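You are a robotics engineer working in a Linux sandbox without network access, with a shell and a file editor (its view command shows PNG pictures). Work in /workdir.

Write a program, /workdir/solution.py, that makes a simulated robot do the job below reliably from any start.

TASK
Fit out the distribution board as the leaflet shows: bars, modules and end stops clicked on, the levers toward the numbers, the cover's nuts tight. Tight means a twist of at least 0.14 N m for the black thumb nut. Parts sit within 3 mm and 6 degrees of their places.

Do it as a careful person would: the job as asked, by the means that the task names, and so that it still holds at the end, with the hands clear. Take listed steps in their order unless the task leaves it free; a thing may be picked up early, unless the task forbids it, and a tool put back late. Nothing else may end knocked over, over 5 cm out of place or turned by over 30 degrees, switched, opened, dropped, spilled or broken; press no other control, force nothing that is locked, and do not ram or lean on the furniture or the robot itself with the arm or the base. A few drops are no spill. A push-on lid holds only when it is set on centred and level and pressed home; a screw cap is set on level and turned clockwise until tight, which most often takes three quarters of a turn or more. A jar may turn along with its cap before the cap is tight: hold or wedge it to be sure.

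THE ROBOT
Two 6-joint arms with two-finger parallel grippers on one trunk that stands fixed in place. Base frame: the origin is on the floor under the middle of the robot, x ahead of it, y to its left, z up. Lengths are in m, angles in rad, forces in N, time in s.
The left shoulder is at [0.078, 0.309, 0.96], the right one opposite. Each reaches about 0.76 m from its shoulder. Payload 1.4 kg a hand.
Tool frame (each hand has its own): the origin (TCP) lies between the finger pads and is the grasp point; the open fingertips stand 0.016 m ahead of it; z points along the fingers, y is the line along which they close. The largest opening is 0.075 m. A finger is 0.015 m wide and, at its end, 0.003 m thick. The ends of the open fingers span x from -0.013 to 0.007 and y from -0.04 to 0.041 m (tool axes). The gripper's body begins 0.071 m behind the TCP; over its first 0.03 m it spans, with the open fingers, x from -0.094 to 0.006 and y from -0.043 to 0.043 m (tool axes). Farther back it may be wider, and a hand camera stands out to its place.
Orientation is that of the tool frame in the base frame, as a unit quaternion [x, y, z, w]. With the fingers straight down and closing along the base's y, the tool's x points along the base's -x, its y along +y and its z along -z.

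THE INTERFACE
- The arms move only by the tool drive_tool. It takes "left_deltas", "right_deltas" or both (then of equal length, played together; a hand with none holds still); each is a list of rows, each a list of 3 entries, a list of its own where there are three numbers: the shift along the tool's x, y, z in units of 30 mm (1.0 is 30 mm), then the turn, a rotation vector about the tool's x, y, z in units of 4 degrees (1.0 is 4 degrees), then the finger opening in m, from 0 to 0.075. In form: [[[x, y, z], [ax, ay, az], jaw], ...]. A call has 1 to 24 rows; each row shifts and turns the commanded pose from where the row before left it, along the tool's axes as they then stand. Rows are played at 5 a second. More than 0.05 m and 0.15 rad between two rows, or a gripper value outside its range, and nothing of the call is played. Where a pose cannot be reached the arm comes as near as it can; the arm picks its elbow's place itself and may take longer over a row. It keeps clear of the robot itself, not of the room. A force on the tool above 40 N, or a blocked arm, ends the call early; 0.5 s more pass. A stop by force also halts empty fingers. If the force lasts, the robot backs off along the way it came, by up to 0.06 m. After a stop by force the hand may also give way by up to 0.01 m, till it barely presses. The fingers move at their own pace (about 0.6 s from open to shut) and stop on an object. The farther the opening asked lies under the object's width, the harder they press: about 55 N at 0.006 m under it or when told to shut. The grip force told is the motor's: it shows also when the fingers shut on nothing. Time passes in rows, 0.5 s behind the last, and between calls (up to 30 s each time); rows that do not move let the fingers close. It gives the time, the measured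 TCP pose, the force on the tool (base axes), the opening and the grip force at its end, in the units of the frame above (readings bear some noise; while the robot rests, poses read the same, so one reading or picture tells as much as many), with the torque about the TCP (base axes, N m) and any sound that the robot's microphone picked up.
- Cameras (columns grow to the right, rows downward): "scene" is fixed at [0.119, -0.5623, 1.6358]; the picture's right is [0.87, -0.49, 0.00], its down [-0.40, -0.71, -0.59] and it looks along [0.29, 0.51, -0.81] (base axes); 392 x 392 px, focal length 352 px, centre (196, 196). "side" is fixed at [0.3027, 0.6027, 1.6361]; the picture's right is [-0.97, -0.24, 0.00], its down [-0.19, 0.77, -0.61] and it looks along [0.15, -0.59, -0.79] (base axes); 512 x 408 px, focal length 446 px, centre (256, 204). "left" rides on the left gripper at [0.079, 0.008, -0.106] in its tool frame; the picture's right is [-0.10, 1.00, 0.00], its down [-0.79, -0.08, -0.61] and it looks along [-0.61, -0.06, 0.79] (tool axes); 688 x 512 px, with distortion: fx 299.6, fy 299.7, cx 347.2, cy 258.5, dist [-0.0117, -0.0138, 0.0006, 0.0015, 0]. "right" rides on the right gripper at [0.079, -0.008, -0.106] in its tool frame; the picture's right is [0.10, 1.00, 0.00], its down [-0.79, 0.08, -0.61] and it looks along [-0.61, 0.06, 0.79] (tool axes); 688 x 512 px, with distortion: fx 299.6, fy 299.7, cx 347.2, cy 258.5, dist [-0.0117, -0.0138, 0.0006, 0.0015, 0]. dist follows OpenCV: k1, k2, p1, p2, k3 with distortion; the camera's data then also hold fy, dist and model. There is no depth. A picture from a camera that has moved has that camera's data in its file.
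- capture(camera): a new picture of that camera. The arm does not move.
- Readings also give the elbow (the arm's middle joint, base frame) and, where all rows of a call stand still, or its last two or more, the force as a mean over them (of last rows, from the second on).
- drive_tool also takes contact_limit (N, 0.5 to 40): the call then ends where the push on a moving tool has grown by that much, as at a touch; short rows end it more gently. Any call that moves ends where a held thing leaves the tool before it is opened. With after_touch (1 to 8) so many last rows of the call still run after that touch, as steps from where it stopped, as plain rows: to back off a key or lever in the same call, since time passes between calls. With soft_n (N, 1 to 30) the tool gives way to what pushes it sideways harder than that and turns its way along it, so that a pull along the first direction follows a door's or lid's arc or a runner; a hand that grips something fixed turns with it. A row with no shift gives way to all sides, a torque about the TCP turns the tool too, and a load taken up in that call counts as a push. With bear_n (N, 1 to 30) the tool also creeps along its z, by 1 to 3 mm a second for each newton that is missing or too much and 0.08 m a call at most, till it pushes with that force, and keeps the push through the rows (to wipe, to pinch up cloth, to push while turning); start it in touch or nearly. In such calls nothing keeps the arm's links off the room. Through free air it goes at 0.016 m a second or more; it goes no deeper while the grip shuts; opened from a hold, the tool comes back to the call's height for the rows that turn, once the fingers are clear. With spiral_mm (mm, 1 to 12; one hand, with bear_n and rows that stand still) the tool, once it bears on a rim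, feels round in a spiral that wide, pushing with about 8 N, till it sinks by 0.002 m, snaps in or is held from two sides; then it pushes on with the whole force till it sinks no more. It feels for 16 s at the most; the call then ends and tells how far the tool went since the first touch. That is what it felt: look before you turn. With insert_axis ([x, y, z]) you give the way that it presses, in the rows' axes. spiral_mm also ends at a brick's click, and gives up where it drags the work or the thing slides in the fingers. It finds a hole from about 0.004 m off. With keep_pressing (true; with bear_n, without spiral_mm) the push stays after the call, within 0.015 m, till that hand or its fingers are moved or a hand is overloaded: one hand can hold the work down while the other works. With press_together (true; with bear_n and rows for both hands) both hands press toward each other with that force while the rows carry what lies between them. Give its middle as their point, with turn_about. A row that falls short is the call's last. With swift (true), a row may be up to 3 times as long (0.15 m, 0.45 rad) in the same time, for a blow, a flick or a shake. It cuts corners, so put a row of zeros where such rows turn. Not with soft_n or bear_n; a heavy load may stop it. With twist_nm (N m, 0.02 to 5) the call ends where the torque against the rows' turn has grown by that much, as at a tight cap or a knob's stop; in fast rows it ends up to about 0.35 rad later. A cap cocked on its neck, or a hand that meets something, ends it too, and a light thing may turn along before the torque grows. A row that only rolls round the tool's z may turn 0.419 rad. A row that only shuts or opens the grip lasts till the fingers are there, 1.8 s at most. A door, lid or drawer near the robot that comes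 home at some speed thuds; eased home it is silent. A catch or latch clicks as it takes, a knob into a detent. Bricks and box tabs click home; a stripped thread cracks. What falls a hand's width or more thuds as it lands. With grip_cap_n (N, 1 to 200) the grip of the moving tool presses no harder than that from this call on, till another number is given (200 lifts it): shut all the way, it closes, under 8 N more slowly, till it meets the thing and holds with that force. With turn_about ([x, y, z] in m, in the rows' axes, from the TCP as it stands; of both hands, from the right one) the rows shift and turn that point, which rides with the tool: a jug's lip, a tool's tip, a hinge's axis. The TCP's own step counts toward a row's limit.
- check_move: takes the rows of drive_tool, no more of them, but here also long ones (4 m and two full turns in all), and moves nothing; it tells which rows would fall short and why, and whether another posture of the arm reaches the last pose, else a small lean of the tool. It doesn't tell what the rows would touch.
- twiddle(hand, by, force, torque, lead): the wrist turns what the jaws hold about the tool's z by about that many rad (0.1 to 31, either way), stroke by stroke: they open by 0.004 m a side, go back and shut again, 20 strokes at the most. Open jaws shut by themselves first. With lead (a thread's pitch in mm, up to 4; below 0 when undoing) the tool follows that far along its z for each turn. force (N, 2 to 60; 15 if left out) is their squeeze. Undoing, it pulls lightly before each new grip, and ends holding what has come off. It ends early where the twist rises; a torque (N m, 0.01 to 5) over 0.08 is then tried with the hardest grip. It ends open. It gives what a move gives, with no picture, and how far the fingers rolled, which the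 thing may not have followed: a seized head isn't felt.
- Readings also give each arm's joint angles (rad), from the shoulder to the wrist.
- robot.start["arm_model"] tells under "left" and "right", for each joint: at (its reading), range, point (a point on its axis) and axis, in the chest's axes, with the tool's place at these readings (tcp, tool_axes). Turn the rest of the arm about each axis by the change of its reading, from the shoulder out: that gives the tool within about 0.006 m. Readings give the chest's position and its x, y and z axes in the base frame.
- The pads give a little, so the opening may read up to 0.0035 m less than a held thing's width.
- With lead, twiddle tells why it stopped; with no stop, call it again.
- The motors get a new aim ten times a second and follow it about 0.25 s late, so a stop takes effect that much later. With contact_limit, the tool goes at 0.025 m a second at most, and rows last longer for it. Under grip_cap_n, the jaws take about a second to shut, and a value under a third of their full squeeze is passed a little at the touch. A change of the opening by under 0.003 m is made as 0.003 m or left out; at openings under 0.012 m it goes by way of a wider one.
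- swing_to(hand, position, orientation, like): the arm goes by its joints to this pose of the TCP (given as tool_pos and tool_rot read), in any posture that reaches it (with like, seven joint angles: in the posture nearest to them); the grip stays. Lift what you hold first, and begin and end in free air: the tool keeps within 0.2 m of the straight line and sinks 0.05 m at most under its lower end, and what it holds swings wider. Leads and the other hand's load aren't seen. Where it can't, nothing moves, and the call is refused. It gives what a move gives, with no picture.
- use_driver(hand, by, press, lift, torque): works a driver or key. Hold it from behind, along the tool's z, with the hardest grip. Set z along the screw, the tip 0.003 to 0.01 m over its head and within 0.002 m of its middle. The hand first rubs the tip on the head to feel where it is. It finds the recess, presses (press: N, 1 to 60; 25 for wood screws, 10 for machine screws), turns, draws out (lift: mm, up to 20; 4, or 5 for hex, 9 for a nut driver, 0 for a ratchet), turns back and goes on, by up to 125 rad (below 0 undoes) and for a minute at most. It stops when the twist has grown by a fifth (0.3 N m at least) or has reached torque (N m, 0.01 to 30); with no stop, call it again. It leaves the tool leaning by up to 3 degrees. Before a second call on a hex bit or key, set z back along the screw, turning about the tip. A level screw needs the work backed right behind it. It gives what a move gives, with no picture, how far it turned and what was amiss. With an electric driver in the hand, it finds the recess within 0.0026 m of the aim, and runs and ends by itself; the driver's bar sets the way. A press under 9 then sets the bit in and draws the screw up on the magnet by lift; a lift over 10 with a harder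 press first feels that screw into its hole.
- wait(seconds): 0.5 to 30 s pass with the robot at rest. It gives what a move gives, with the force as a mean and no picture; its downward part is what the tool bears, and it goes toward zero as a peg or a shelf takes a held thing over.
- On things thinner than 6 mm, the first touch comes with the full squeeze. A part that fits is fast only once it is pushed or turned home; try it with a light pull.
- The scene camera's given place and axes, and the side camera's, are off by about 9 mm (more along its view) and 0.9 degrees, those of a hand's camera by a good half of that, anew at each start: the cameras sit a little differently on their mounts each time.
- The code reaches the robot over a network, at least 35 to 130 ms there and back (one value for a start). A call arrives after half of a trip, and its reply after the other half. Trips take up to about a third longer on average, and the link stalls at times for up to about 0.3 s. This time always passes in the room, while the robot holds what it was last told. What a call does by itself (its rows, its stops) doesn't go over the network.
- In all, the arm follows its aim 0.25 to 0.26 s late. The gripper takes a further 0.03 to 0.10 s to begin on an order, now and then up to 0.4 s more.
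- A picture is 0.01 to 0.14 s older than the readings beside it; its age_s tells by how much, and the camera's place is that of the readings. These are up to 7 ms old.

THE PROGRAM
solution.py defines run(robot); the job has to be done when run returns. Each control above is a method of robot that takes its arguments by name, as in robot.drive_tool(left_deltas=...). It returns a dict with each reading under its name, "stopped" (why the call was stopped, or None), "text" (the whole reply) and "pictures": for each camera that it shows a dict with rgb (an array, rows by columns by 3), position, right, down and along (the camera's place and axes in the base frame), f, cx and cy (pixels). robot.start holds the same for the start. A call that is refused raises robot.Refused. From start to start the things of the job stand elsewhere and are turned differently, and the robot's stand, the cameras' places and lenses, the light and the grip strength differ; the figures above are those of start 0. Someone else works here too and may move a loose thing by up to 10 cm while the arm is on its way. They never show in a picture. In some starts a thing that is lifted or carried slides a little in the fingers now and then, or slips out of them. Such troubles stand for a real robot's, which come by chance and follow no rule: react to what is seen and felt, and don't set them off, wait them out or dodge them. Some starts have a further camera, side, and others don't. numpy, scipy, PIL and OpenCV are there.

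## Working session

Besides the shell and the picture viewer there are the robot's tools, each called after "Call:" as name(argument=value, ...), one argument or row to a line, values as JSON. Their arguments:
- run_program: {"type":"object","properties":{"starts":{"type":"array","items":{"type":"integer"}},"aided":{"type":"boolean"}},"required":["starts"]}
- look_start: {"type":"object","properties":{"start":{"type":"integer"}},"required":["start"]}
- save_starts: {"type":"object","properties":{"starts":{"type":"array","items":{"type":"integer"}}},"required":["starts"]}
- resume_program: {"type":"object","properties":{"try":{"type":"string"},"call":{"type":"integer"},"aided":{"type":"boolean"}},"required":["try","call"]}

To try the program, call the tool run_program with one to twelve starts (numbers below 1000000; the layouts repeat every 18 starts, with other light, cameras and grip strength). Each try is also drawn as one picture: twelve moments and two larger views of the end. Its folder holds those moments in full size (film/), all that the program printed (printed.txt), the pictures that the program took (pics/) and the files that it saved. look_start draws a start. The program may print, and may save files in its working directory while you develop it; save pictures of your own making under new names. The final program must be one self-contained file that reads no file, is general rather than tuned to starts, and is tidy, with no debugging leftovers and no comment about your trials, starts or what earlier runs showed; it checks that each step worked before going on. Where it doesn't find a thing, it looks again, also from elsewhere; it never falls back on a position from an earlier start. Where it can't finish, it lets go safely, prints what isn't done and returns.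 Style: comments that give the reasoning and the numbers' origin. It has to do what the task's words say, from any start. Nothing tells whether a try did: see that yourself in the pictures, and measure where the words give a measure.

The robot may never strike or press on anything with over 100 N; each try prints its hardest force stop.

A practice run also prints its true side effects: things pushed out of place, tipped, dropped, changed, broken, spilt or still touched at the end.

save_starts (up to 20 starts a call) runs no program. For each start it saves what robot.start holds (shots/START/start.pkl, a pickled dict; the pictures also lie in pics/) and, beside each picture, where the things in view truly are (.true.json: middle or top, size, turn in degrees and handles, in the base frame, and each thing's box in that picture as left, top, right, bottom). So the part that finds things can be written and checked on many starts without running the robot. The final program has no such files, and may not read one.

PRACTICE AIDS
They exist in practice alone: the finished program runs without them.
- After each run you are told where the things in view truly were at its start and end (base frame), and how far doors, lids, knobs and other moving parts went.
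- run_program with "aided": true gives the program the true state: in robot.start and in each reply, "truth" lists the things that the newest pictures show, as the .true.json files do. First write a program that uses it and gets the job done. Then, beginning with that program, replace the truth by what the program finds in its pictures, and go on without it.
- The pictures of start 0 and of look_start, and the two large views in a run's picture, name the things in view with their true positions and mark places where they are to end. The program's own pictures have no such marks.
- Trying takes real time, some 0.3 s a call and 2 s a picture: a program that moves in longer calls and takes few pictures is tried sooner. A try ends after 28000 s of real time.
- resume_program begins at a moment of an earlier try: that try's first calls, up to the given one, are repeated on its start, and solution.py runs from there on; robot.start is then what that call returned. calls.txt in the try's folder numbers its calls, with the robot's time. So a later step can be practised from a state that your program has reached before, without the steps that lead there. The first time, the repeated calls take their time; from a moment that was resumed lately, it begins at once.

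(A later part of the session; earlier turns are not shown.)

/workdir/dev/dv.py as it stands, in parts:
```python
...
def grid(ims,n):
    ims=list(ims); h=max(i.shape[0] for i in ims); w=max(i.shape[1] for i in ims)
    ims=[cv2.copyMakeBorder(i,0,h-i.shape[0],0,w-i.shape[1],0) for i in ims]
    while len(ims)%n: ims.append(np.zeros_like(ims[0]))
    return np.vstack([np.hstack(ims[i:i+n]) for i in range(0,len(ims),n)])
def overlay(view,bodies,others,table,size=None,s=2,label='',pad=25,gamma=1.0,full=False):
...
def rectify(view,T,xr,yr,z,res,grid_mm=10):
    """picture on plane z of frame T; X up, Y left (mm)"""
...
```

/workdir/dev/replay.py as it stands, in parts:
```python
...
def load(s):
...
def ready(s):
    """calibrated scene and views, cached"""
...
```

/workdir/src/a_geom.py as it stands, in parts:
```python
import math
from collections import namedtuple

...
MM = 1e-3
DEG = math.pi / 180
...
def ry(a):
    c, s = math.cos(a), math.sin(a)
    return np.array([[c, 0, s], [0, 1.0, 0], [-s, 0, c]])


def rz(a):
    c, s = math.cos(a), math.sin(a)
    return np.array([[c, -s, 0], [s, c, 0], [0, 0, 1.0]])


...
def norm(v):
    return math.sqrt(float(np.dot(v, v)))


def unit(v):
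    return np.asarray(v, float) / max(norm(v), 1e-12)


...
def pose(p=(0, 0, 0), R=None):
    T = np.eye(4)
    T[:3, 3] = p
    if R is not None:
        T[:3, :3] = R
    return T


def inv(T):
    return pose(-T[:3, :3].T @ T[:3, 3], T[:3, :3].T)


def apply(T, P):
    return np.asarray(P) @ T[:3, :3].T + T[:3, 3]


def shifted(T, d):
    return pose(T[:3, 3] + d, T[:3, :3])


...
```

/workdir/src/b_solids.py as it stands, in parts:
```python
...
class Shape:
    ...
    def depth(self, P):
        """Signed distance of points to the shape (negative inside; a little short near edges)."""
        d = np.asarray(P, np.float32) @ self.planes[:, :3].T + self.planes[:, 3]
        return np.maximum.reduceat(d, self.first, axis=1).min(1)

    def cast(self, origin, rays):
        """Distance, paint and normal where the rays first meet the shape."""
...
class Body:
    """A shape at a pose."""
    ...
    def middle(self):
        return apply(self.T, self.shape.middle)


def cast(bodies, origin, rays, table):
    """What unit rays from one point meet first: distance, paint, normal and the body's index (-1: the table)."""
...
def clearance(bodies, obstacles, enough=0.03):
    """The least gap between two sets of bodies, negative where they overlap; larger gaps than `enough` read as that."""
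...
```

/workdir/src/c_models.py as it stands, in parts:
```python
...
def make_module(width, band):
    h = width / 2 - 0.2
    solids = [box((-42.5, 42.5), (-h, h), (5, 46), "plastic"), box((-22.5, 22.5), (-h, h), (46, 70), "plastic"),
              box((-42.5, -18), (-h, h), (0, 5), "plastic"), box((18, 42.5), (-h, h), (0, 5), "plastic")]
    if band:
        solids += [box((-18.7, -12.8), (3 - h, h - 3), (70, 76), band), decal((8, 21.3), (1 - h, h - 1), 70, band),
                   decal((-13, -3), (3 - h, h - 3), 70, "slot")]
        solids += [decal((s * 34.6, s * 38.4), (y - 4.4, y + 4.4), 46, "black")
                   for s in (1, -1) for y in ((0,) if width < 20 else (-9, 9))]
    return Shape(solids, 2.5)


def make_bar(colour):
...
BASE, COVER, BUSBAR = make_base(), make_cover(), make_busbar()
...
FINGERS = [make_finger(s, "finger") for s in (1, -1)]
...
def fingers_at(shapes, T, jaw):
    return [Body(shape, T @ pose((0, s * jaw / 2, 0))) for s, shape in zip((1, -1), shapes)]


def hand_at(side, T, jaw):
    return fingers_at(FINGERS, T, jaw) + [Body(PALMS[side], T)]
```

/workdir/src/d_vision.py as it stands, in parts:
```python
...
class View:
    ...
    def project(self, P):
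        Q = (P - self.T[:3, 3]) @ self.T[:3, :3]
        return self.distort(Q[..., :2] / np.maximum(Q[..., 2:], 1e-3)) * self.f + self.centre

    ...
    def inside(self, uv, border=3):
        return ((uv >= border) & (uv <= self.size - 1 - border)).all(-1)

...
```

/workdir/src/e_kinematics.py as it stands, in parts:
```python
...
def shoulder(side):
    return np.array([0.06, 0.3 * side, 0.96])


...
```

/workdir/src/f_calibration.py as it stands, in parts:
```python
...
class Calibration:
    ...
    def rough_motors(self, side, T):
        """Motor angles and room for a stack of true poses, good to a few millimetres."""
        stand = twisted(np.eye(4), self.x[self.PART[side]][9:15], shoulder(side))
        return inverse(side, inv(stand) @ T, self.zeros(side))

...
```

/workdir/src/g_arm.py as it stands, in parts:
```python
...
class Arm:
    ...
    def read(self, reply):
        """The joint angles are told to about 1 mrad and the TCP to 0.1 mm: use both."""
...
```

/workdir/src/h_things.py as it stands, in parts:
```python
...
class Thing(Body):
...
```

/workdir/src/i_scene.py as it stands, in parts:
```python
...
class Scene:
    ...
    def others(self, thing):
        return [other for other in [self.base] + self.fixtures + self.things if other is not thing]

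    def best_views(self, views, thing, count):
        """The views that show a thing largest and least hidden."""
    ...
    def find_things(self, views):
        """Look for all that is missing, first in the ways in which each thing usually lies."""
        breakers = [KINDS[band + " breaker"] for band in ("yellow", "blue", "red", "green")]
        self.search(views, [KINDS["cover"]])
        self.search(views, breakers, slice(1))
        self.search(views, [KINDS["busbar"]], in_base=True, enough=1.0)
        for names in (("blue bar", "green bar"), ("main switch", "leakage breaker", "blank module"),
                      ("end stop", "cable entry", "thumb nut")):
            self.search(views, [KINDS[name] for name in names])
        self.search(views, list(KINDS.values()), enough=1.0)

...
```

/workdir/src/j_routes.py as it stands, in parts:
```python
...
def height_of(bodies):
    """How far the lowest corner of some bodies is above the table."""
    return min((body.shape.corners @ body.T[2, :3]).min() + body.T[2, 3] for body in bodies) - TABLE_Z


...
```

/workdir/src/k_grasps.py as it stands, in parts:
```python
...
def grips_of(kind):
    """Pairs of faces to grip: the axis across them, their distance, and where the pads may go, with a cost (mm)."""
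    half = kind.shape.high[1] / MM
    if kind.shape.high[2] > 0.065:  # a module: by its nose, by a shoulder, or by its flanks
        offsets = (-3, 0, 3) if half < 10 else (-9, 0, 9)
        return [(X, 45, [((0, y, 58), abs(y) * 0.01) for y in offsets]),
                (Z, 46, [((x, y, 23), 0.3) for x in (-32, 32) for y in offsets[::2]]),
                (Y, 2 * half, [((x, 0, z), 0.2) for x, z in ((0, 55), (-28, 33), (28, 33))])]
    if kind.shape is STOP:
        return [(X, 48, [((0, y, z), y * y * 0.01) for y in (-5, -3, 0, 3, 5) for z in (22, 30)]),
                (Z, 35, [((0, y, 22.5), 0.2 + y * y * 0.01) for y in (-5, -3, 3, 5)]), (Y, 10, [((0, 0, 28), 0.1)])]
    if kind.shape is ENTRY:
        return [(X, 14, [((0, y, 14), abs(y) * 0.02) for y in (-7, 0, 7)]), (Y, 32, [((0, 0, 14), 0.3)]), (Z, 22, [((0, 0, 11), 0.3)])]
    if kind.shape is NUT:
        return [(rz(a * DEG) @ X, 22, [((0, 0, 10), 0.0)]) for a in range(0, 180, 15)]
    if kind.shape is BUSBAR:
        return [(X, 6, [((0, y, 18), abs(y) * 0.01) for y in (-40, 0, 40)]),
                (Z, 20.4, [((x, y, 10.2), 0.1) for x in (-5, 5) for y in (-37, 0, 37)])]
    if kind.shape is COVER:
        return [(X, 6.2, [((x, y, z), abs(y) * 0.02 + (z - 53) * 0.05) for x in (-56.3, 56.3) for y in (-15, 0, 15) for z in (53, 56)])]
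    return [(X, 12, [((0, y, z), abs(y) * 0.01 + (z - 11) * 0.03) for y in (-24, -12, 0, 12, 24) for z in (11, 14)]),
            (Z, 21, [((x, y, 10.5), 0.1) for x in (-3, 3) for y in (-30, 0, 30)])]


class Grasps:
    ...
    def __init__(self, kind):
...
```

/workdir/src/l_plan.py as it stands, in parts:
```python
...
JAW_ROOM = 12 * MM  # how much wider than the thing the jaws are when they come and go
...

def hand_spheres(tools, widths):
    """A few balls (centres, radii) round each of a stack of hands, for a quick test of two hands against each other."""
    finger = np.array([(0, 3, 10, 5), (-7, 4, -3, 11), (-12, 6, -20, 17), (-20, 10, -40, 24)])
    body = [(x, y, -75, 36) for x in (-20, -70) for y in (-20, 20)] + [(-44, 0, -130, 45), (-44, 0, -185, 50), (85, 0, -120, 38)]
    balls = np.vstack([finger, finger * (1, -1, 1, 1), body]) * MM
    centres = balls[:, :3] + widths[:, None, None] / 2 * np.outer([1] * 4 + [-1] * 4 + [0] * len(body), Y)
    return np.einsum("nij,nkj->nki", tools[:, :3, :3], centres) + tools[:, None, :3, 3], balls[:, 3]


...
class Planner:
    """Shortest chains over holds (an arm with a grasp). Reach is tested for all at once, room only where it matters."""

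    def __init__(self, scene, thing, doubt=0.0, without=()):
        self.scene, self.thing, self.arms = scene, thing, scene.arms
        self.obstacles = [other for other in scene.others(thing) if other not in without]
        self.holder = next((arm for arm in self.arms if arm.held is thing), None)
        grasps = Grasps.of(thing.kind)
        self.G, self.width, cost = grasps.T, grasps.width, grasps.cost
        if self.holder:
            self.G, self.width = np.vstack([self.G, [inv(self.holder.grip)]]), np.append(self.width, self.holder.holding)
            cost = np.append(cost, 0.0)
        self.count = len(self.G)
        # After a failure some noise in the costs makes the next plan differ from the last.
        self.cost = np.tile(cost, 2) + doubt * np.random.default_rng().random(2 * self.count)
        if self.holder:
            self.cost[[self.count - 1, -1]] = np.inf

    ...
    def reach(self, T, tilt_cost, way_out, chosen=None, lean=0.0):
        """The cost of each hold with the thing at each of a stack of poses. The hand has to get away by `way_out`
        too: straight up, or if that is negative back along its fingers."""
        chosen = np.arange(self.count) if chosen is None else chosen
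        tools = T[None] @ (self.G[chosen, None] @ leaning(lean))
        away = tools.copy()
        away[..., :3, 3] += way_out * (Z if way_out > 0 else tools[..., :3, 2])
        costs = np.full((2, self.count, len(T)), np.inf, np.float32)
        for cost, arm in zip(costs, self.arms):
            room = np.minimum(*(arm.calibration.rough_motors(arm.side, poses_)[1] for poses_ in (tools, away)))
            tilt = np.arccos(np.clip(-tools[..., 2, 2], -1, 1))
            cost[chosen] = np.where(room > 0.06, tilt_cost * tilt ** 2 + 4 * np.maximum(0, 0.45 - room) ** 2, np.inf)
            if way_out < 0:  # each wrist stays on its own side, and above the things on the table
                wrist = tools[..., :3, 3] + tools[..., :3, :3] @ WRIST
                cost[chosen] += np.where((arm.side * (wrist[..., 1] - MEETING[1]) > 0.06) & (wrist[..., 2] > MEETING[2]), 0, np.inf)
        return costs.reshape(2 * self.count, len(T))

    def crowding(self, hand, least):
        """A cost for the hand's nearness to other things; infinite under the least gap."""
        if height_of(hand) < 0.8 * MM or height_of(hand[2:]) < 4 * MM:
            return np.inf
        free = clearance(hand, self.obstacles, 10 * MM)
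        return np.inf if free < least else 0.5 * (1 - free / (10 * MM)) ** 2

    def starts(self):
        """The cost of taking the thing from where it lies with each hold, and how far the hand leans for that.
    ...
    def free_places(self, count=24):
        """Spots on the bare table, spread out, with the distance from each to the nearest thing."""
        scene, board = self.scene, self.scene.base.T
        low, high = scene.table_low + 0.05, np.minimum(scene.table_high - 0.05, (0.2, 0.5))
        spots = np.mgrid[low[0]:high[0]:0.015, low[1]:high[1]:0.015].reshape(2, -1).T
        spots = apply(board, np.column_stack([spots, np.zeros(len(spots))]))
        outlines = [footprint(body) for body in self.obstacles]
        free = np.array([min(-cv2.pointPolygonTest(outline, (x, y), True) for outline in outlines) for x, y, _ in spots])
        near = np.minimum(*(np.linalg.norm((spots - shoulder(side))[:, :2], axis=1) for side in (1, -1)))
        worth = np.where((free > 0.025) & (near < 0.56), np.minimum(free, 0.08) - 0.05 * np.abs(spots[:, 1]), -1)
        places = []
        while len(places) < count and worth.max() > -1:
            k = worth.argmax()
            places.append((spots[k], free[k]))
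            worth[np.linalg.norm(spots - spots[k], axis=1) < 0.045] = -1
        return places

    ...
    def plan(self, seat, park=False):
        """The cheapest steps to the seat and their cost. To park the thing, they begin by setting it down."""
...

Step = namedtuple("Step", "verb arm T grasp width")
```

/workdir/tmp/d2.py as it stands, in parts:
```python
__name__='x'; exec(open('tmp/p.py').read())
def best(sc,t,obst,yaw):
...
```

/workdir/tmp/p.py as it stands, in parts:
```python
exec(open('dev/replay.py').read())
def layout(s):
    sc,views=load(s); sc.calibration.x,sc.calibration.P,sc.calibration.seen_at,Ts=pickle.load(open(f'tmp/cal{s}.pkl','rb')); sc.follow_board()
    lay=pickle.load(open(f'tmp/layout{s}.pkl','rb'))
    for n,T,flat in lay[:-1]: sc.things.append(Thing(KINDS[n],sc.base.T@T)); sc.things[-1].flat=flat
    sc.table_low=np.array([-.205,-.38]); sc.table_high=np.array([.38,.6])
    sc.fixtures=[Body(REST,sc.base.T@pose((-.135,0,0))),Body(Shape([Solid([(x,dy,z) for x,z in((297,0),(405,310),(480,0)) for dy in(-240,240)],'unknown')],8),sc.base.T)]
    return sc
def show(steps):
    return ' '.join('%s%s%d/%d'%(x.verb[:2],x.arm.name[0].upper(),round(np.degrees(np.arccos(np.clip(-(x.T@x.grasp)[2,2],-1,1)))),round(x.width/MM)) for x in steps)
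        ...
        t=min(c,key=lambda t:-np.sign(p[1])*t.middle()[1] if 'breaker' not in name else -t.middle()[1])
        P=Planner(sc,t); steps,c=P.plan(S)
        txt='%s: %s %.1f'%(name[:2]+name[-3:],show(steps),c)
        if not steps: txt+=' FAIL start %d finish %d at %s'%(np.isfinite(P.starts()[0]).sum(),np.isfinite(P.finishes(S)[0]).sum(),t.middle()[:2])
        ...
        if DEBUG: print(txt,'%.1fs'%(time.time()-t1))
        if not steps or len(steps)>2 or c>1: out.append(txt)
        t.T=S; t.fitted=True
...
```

View /workdir/tmp/o.png

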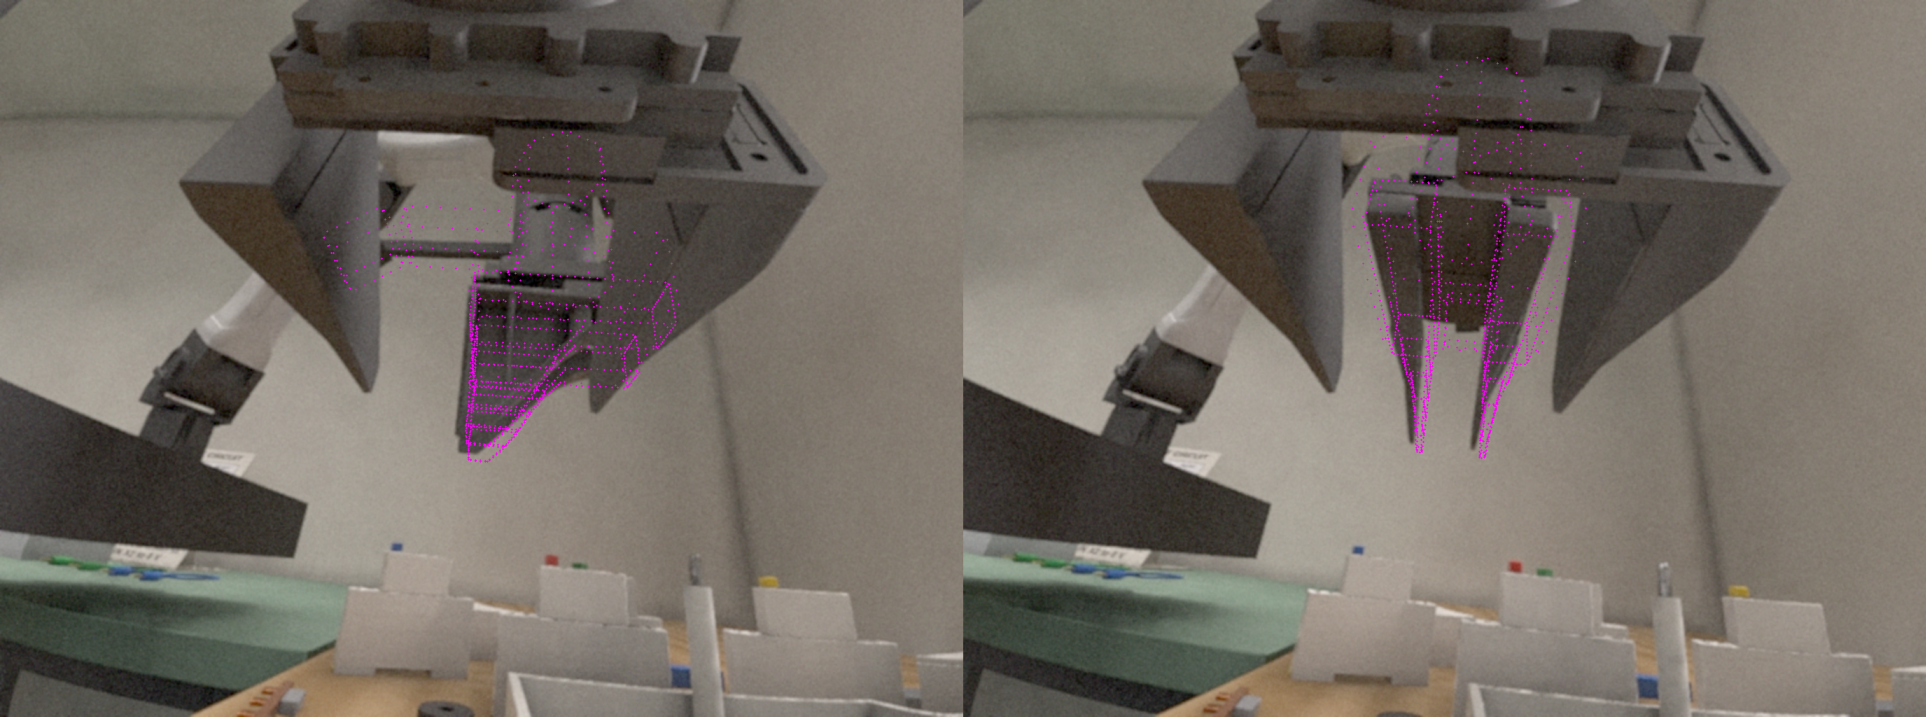

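```bash
cd /workdir && cat > tmp/b2.py <<'EOF'
exec(open('dev/replay.py').read())
ims=[]
for s in range(18):
    sc,views=ready(s); lay=pickle.load(open(f'tmp/layout{s}.pkl','rb'))
    for n,T,flat in lay[:-1]: sc.things.append(Thing(KINDS[n],sc.base.T@T))
    t=[t for t in sc.things if t.kind.name=='leakage breaker'][0]; top=apply(t.T,(0,0,.07))
    def w(v):
        r=v.T[:3,3]-top; ok=v.inside(v.project(top),25) and cast(sc.others(t)+v.hand,v.T[:3,3],-unit(r)[None],TABLE)[0][0]>norm(r)-.003
        return ok*(unit(r)@t.T[:3,2])/norm(r)
    v=max(views,key=w)
    im=rectify(v,t.T,(-30,30),(-25,25),70,0.2,10); cv2.putText(im,'%d %.1f'%(s,w(v)),(100,290),0,.6,(0,255,0)); ims.append(im)
cv2.imwrite('tmp/o.png',grid(ims,6))
EOF
python tmp/b2.py
```

```text
(no output)
```

View /workdir/tmp/o.png

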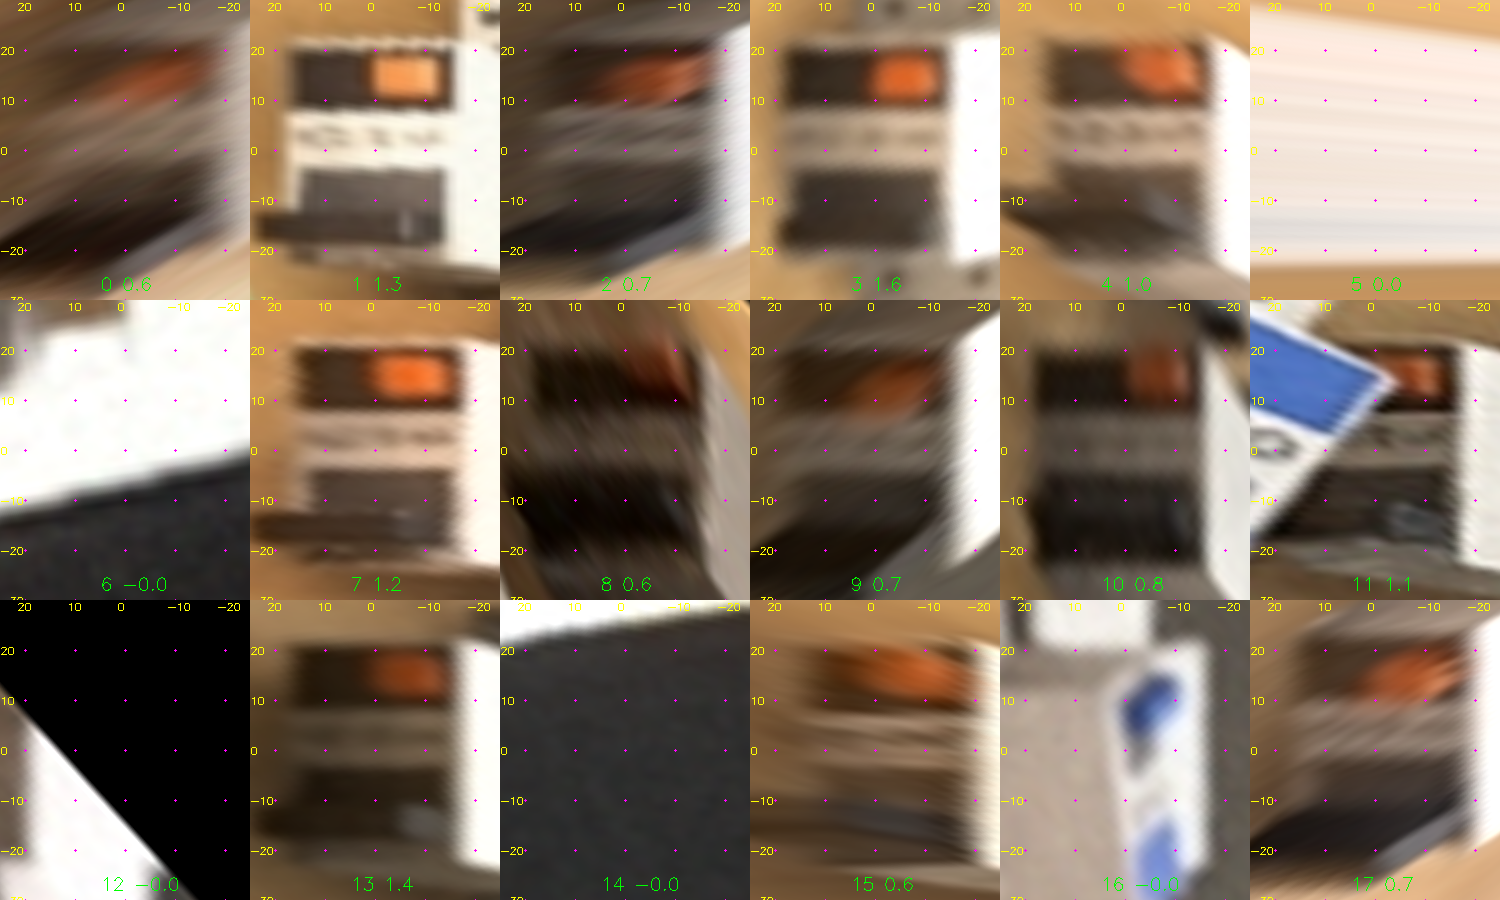

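```bash
cd /workdir && python - <<'EOF'
p='src/c_models.py'; s=open(p).read()
s=s.replace("""                   for s in (1, -1) for y in ((0,) if width < 20 else (-9, 9))]
""","""                   for s in (1, -1) for y in ((0,) if width < 20 else (-9, 9))]
    if band == "black":  # the leakage breaker's test button
        solids.append(box((10.5, 18.5), (-12, -1), (70, 71.5), "orange"))
""")
open(p,'w').write(s)
p='src/k_grasps.py'; s=open(p).read()
s=s.replace("(Z, 46, [((x, y, 23), 0.3) for x in (-32, 32) for y in offsets[::2]]),","(Z, 46, [((x, y, 23), 0.3) for x in (-36, 36) for y in offsets[::2]]),")
open(p,'w').write(s)
p='src/l_plan.py'; s=open(p).read()
s=s.replace("room > 0.06, tilt_cost","room > 0.1, tilt_cost")
s=s.replace('''

Step = namedtuple("Step", "verb arm T grasp width")
''','''
    def slides(self, toward):
        """Shifts on the table, roughly in a direction, along which the thing meets nothing."""
        thing, scene, shifts = self.thing, self.scene, []
        least = min(5 * MM, clearance([thing], self.obstacles) - 0.5 * MM)
        for angle in np.arange(-105, 106, 15) * DEG:
            for length in np.arange(0.02, 0.2, 0.02):
                moved = Body(thing.shape, shifted(thing.T, length * rz(angle) @ toward))
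                inside = [(apply(inv(scene.base.T), body.middle())[:2] - scene.table_low).min() for body in (thing, moved)]
                if clearance([moved], self.obstacles) < least or inside[1] < min(inside[0], 0.04):
                    break
                shifts.append(length * rz(angle) @ toward)
        return shifts

    def finger_presses(self, arm, out):
        """Poses of the shut hand with a fingertip on the thing's top, the best first. Rolled on its side, the hand
        can tilt farthest and so reach farthest."""
        thing, found = self.thing, []
        top = np.append(thing.middle()[:2], apply(thing.T, thing.shape.corners)[:, 2].max())
        ring = [7 * MM * rz(a) @ X - 1 * MM * Z for a in np.arange(6)]
        points = [top] + [top - d * out for d in (0.008, 0.016, 0.024) if thing.shape.depth(apply(inv(thing.T), top - d * out + ring)).max() < 0]
        tips = np.vstack([apply(finger.T, finger.shape.corners) for finger in fingers_at(FINGERS, np.eye(4), 0)])
        tips = tips[tips[:, 2] > 0.016]
        for swerve, tilt, roll in itertools.product(range(-30, 31, 15), range(20, 71, 5), range(-90, 91, 45)):
            R = rz(math.atan2(out[1], out[0]) + swerve * DEG) @ ry(-tilt * DEG) @ rz(math.pi + roll * DEG) @ DOWN
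            lowest = tips[tips @ R[2] < (tips @ R[2]).min() + 0.1 * MM].mean(0)
            for point in points:
                T = pose(point - R @ lowest, R)
                room = arm.calibration.rough_motors(arm.side, T)[1]
                if room > 0.1:
                    found.append((0.3 * (tilt * DEG) ** 2 + 4 * max(0, 0.45 - room) ** 2 + 10 * norm(point - top), T))
        return [T for _, T in sorted(found, key=lambda entry: entry[0])]

    def drag(self):
        """A step that draws the thing to where a hand can take it, with a fingertip pressed on its top; or None."""
        thing = self.thing
        arm = min(self.arms, key=lambda arm: norm(thing.middle() - shoulder(arm.side)))
        out = unit((thing.middle() - shoulder(arm.side)) * (1, 1, 0))
        shifts = self.slides(-out) if thing.flat and apply(thing.T, thing.shape.corners)[:, 2].max() < TABLE_Z + 0.04 else []
        above = [g for g in range(self.count) if self.crowding(self.hand(g, thing.T, JAW_ROOM), -1) < np.inf] if shifts else []
        if not above:
            return None

        def free(T):
            hand = hand_at(arm.side, T, 0)
            return (arm.calibration.rough_motors(arm.side, T)[1] > 0.1 and height_of(hand[2:]) > 6 * MM
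                    and clearance(hand, self.obstacles, 7 * MM) > 6 * MM)

        presses = list(itertools.islice(filter(free, self.finger_presses(arm, out)), 60))
        ends = np.array([shifted(thing.T, shift) for shift in shifts])
        cost = self.cost[:, None] + self.reach(ends, 0.3, 0.04, np.array(above)) + 3 * np.linalg.norm(shifts, axis=1)
        for _ in range(400):
            hold, k = np.unravel_index(cost.argmin(), cost.shape)
            if not np.isfinite(cost[hold, k]):
                break
            cost[hold, k] = np.inf
            if self.crowding(self.hand(hold, ends[k], JAW_ROOM), 4 * MM) < np.inf:
                for T in presses:
                    if all(free(shifted(T, share * shifts[k])) for share in np.arange(1, 0, -0.02 / norm(shifts[k]))):
                        return Step("drag", arm, ends[k], inv(thing.T) @ T, 0.0)
                cost[:, k] = np.inf
        return None


def blocker_of(scene, thing):
    """The loose thing that most keeps the hands from another, which they can neither take nor drag; or None."""
    side = 1 if thing.middle()[1] > 0 else -1
    way = thing.middle() + 0.07 * unit((shoulder(side) - thing.middle()) * (1, 1, 0))
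    near = [other for other in scene.things if other is not thing and not other.fitted and other.shape is not COVER
            and norm(other.middle() - way) < 0.17]
    near.sort(key=lambda other: norm(other.middle() - way))
    for without in [[other] for other in near] + [near[:count] for count in range(2, len(near) + 1)]:
        planner = Planner(scene, thing, without=without)
        if np.isfinite(planner.starts()[0]).any() or planner.drag():
            return min(without, key=lambda other: norm(other.middle() - shoulder(side)))
    return None
''')
s=s.replace('''def hand_spheres''','''# One move of a plan: what to do, with which arm, the thing's pose then, the tool's pose in its frame, and its width there.
Step = namedtuple("Step", "verb arm T grasp width")


def hand_spheres''',1).replace("\n\n\n# One move","\n\n# One move")
s=s.replace('''def __init__(self, scene, thing, doubt=0.0, without=()):
        self.scene, self.thing, self.arms = scene, thing, scene.arms''','''def __init__(self, scene, thing, doubt=0.0, without=(), away_from=None):
        self.scene, self.thing, self.arms, self.away_from = scene, thing, scene.arms, away_from''')
s=s.replace('''        places = []
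        while''','''        if self.away_from:
            worth[np.linalg.norm(spots - self.away_from.middle(), axis=1) < 0.24] = -1
        places = []
        while''')
open(p,'w').write(s)
s=open('src/a_geom.py').read().replace("import math\n","import itertools\nimport math\n",1); open('src/a_geom.py','w').write(s)
s=open('tmp/p.py').read()
s=s.replace("        P=Planner(sc,t); steps,c=P.plan(S)\n","""        pre=''
        for _ in range(6):
            P=Planner(sc,t); steps,c=P.plan(S)
            if steps: break
            d=P.drag()
            if d: pre+='drag%d/%d '%(norm(d.T[:3,3]-t.T[:3,3])/MM,np.degrees(np.arccos(-(t.T@d.grasp)[2,2]))); t.T=d.T; continue
            b=blocker_of(sc,t)
            if not b: break
            st,c2=Planner(sc,b,away_from=t).plan(sc.base.T@pose(np.array(dict(SEATS)[b.kind.name])*MM),park=True); pre+='[move %s %s] '%(b.kind.name,show(st[:2]))
            if not st: break
            b.T=st[1].T
""").replace("txt='%s: %s %.1f'%(name[:2]+name[-3:],show(steps),c)","txt='%s: %s%s %.1f'%(name[:2]+name[-3:],pre,show(steps),c)").replace("if not steps or len(steps)>2 or c>1: out.append(txt)","if not steps or pre or c>3.6: out.append(txt)")
open('tmp/p.py','w').write(s)
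EOF
(python tmp/p.py 0 2 4 6 8 10 12 14 16 > tmp/pa.out 2>&1 &) ; timeout 560 python tmp/p.py 1 3 5 7 9 11 13 15 17; cat tmp/pa.out
```

```text
1 29s catry: drag80/44 piL40/32 seL40/32 piR0/14 fiR0/14 1.7 | catry: drag19/54 piR0/14 fiR0/14 0.3 | match:  inf FAIL start 0 finish 51 at [0.773 0.197] alone 0 | entop: piL0/48 ofL24/48 taR68/10 seR10/10 piL20/48 fiL20/48 3.7 | entop: drag99/39 piR30/35 ofR60/35 taL51/48 seL20/48 piR0/48 fiR0/48 3.4 | bubar:  inf FAIL start 0 finish 34 at [ 0.386 -0.065] alone 0
3 25s blbar: piL0/21 seL0/21 piL10/21 ofL43/21 taR55/12 fiR30/12 4.5 | grbar: piR20/21 ofR52/21 taL46/12 seL0/12 piR20/12 fiR20/12 4.1 | match: [move green breaker piL40/45 seL40/45] drag79/54 piL50/46 ofL49/46 taR45/45 fiR30/45 2.6 | leker: drag79/25 piR40/45 fiR50/45 1.4 | blule:  inf FAIL start 0 finish 22 at [ 0.788 -0.382] alone 0 | entop: piL30/35 seL30/35 piR0/35 ofR68/35 taL62/48 fiL40/48 4.5 | bubar: drag60/19 piL0/20 ofL67/20 taR35/6 fiR20/6 2.6 | thnut: drag20/20 drag20/20 drag19/20 drag19/20 drag20/20 drag19/20  inf FAIL start 92 finish 0 at [0.536 0.333] alone 92
5 26s catry: drag99/24 piR0/14 fiR0/14 0.1 | match: drag39/40 piL50/45 seL40/45 piL10/45 fiL10/45 1.4 | entop: piL30/35 ofL55/35 taR53/48 seR20/48 piL10/48 fiL10/48 3.8
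7 27s match: drag59/29 piL30/46 ofL61/46 taR37/45 fiR30/45 2.5 | entop: drag40/24 piR30/48 ofR54/48 taL64/10 seL20/10 piR10/48 fiR10/48 3.3
9 24s park:  inf | blbar: drag60/25 piL10/21 ofL50/21 taR49/12 fiR40/12 2.7 | grbar:  inf FAIL start 0 finish 172 at [ 0.378 -0.073] alone 0 | entop: piL40/35 ofL69/35 taR54/48 seR0/48 piL10/48 fiL10/48 3.8 | busbar absent
11 24s entop: piL0/35 ofL59/35 taR39/48 seR10/48 piL20/48 fiL20/48 3.8 | entop: drag100/29 piR30/48 ofR68/48 taL48/10 seL30/10 piR10/48 fiR10/48 3.3
13 27s match: [move yellow breaker piL20/45 seL20/45] drag160/34 piL20/46 ofL51/46 taR50/36 fiR30/36 2.3 | entop: drag99/35 piR30/48 ofR68/48 taL48/10 seL30/10 piR10/48 fiR10/48 3.4 | bubar: drag40/20 piL0/20 ofL67/20 taR35/6 fiR20/6 2.0
15 26s match: drag39/30 piL40/46 ofL55/46 taR53/36 fiR30/36 2.5 | entop: drag119/40 piR30/48 ofR68/48 taL48/10 seL30/10 piR10/48 fiR10/48 3.5
17 22s park:  inf | entop: piL20/48 ofL47/48 taR61/10 seR30/10 piL20/48 fiL20/48 3.8 | busbar absent
0 27s entop: drag60/34 piL30/48 ofL55/48 taR61/10 seR30/10 piL10/48 fiL10/48 3.7 | entop: drag159/30 piR10/48 ofR54/48 taL48/10 seL30/10 piR10/48 fiR10/48 3.3
2 24s park:  inf | leker: drag40/24 piR50/45 seR40/45 piR20/45 fiR20/45 1.6 | entop: drag60/40 piL40/35 ofL69/35 taR54/48 seR0/48 piL10/48 fiL10/48 3.7 | busbar absent
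4 24s entop: piL0/48 seL0/48 piR0/35 ofR68/35 taL62/48 fiL40/48 4.0 | entop: piR40/35 ofR70/35 taL17/48 seL10/48 piR0/48 fiR0/48 3.6
6 25s park:  inf | leker: drag139/35 piR20/46 ofR84/46 taL18/45 fiL20/45 2.3 | busbar absent | thnut: drag59/45 piR40/22 seR40/22 piR0/22 fiR0/22 1.5
8 24s park:  inf | leker: drag59/35 piR40/46 seR40/46 piR30/45 fiR60/45 3.3 | entop: piL10/48 ofL72/48 taR28/10 seR20/10 piL10/48 fiL10/48 3.6 | busbar absent | thnut: drag60/45 piL40/22 seL40/22 piL0/22 fiL0/22 1.5
10 25s entop: piL40/35 ofL53/35 taR61/48 seR30/48 piL10/48 fiL10/48 3.9 | entop: drag99/40 piR30/48 ofR68/48 taL48/10 seL30/10 piR10/48 fiR10/48 3.4 | bubar: drag60/19 piR10/6 fiR10/6 0.5
12 23s catry: drag40/35 piR40/14 seR40/14 piR0/14 fiR0/14 1.4 | entop: piL40/35 seL40/35 piR0/35 ofR73/35 taL78/48 fiL20/48 4.6 | bubar:  inf FAIL start 0 finish 42 at [ 0.354 -0.037] alone 0
14 23s leker: drag139/24 piR10/45 seR10/45 piR30/45 fiR60/45 2.5 | entop: piL30/35 ofL55/35 taR53/48 seR20/48 piL10/48 fiL10/48 3.7 | entop: piR40/48 seR40/48 piL0/35 ofL59/35 taR53/48 fiR10/48 3.6
16 22s catry: drag20/29 piL50/14 seL50/14 piL0/14 fiL0/14 1.7 | entop: piL40/35 seL40/35 piR0/35 ofR73/35 taL75/48 fiL10/48 4.1 | entop: drag180/35 piR0/48 seR0/48 piL0/35 ofL59/35 taR53/48 fiR10/48 3.4
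```

```bash
cd /workdir && cat > tmp/b3.py <<'EOF'
exec(open('dev/replay.py').read())
ims=[]
for s in (2,6,8,9,17,1,12,10):
    sc,views=ready(s); lay=pickle.load(open(f'tmp/layout{s}.pkl','rb'))
    for n,T,flat in lay[:-1]: sc.things.append(Thing(KINDS[n],sc.base.T@T)); sc.things[-1].flat=flat
    t=[t for t in sc.things if t.kind.name=='busbar'][0]; B=inv(sc.base.T)@t.T
    print(s,t.flat,apply(B,t.shape.middle)/MM,'x',B[:3,0],'y',B[:3,1],'z',B[:3,2])
    v=sc.best_views(views,t,1)[0]; ims.append(overlay(v,[t],sc.others(t),TABLE,size=(470,400),pad=45,label=str(s)))
cv2.imwrite('tmp/o.png',grid(ims,4))
EOF
python tmp/b3.py
```

```text
2 False [42.835 16.981  5.904] x [-0.242  0.002 -0.97 ] y [-0.001 -1.    -0.002] z [-0.97   0.001  0.242]
6 False [-50.358   7.195   6.746] x [ 0.014 -0.017 -1.   ] y [ 0.259 -0.966  0.02 ] z [-0.966 -0.259 -0.009]
8 False [-41.162   7.875   5.593] x [ 0.258 -0.003 -0.966] y [ 0.002  1.    -0.003] z [ 0.966 -0.002  0.258]
9 False [ 34.947 -61.827   8.097] x [-0.178 -0.    -0.984] y [ 0.  1. -0.] z [ 0.984 -0.    -0.178]
17 False [38.191 46.124  7.008] x [-0.196  0.005 -0.981] y [ 0.091 -0.996 -0.023] z [-0.976 -0.094  0.195]
1 True [-103.28    26.648    3.   ] x [-0.  0. -1.] y [-0.081  0.997  0.   ] z [ 0.997  0.081 -0.   ]
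12 False [-133.839    0.17    14.001] x [-0.988 -0.002 -0.154] y [ 0.003 -1.    -0.007] z [-0.153 -0.007  0.988]
10 True [-99.518  43.073  10.2  ] x [-0.962  0.273  0.   ] y [-0.273 -0.962  0.   ] z [0. 0. 1.]
```

View /workdir/tmp/o.png

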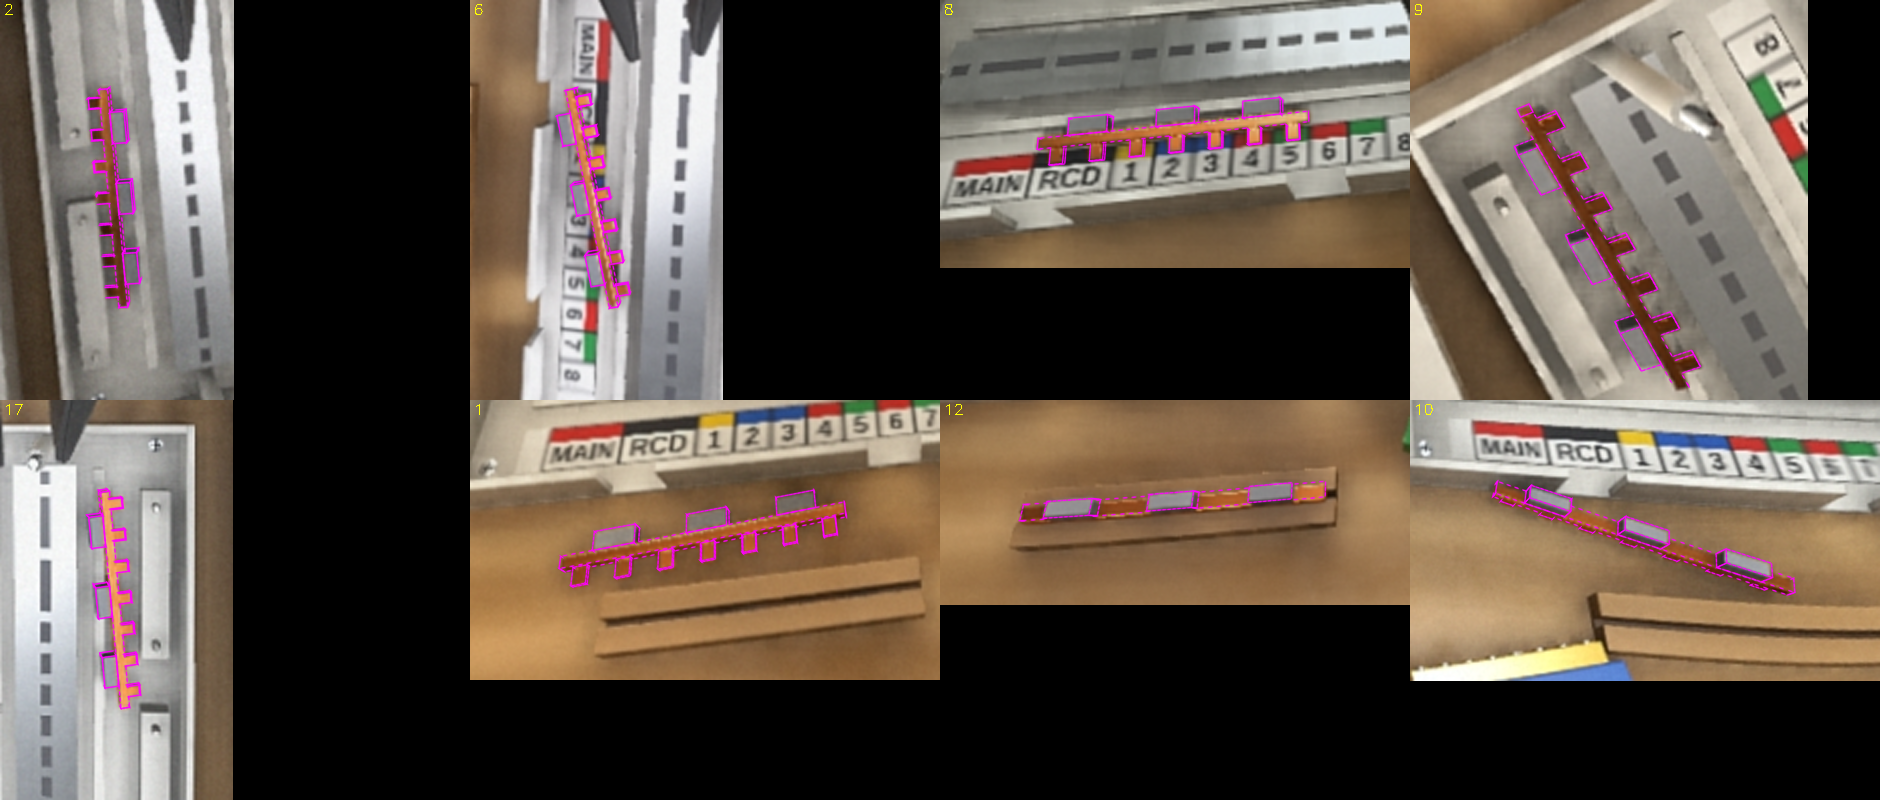

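```bash
cd /workdir && cat > tmp/d3.py <<'EOF'
__name__='x'; exec(open('tmp/p.py').read())
for s,n in((1,'main switch'),(3,'blank module')):
    sc=layout(s); t=[t for t in sc.things if t.kind.name==n][0]
    for w in ([],[x for x in sc.things if x is not t and x.kind.name!='cover']):
        P=Planner(sc,t,without=w); arm=min(sc.arms,key=lambda arm: norm(t.middle()-shoulder(arm.side))); out=unit((t.middle()-shoulder(arm.side))*(1,1,0))
        pr=P.finger_presses(arm,out); print(s,len(P.slides(-out)),len(pr),[(round(np.degrees(np.arccos(-T[2,2]))),round(height_of(hand_at(arm.side,T,0)[2:])/MM),round(clearance(hand_at(arm.side,T,0),P.obstacles)/MM)) for T in pr[:30]],apply(inv(sc.base.T),t.middle()),clearance([t],P.obstacles))
EOF
python tmp/d3.py
```

```text
1 82 168 [(50, 45, 30), (55, 38, 30), (55, 38, 17), (50, 45, 30), (55, 38, 30), (60, 31, 28), (60, 31, 16), (50, 45, 30), (55, 38, 30), (50, 45, 24), (60, 31, 24), (50, 45, 30), (55, 38, 30), (55, 38, 23), (60, 31, 26), (65, 24, 23), (65, 24, 15), (50, 45, 30), (50, 45, 29), (50, 45, 30), (55, 38, 30), (65, 24, 18), (45, 51, 30), (65, 24, 18), (65, 24, 3), (60, 31, 24), (60, 31, 22), (65, 24, 21), (55, 38, 30), (60, 31, 24)] [0.281 0.292 0.018] 0.012833744287490845
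1 105 168 [(50, 45, 30), (55, 38, 30), (55, 38, 30), (50, 45, 30), (55, 38, 30), (60, 31, 30), (60, 31, 30), (50, 45, 30), (55, 38, 30), (50, 45, 30), (60, 31, 24), (50, 45, 30), (55, 38, 30), (55, 38, 30), (60, 31, 30), (65, 24, 30), (65, 24, 30), (50, 45, 30), (50, 45, 30), (50, 45, 30), (55, 38, 30), (65, 24, 18), (45, 51, 30), (65, 24, 30), (65, 24, 25), (60, 31, 30), (60, 31, 30), (65, 24, 30), (55, 38, 30), (60, 31, 30)] [0.281 0.292 0.018] 0.012833744287490845
3 41 93 [(55, 20, -4), (55, 20, -3), (60, 13, -6), (60, 13, -15), (60, 13, -12), (60, 13, -9), (65, 6, -8), (65, 6, -19), (55, 20, -6), (55, 20, -13), (55, 20, -9), (65, 6, -22), (60, 13, -12), (60, 13, -17), (55, 20, -7), (65, 6, -20), (60, 13, -16), (55, 20, -11), (55, 20, -14), (50, 27, -5), (70, -1, -9), (70, -1, -19), (50, 27, 0), (50, 27, -3), (60, 13, -14), (70, -1, -29), (50, 27, -4), (70, -1, -30), (65, 6, -14), (65, 6, -21)] [ 0.245 -0.247  0.009] 0.010742172598838806
3 72 93 [(55, 20, 20), (55, 20, 15), (60, 13, -3), (60, 13, 11), (60, 13, 20), (60, 13, 9), (65, 6, -3), (65, 6, 1), (55, 20, -3), (55, 20, 18), (55, 20, 18), (65, 6, 20), (60, 13, -5), (60, 13, 11), (55, 20, 14), (65, 6, 1), (60, 13, 18), (55, 20, -4), (55, 20, 18), (50, 27, 17), (70, -1, -3), (70, -1, -4), (50, 27, 18), (50, 27, 21), (60, 13, 8), (70, -1, 20), (50, 27, 19), (70, -1, -1), (65, 6, -4), (65, 6, 1)] [ 0.245 -0.247  0.009] 0.010742172598838806
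```

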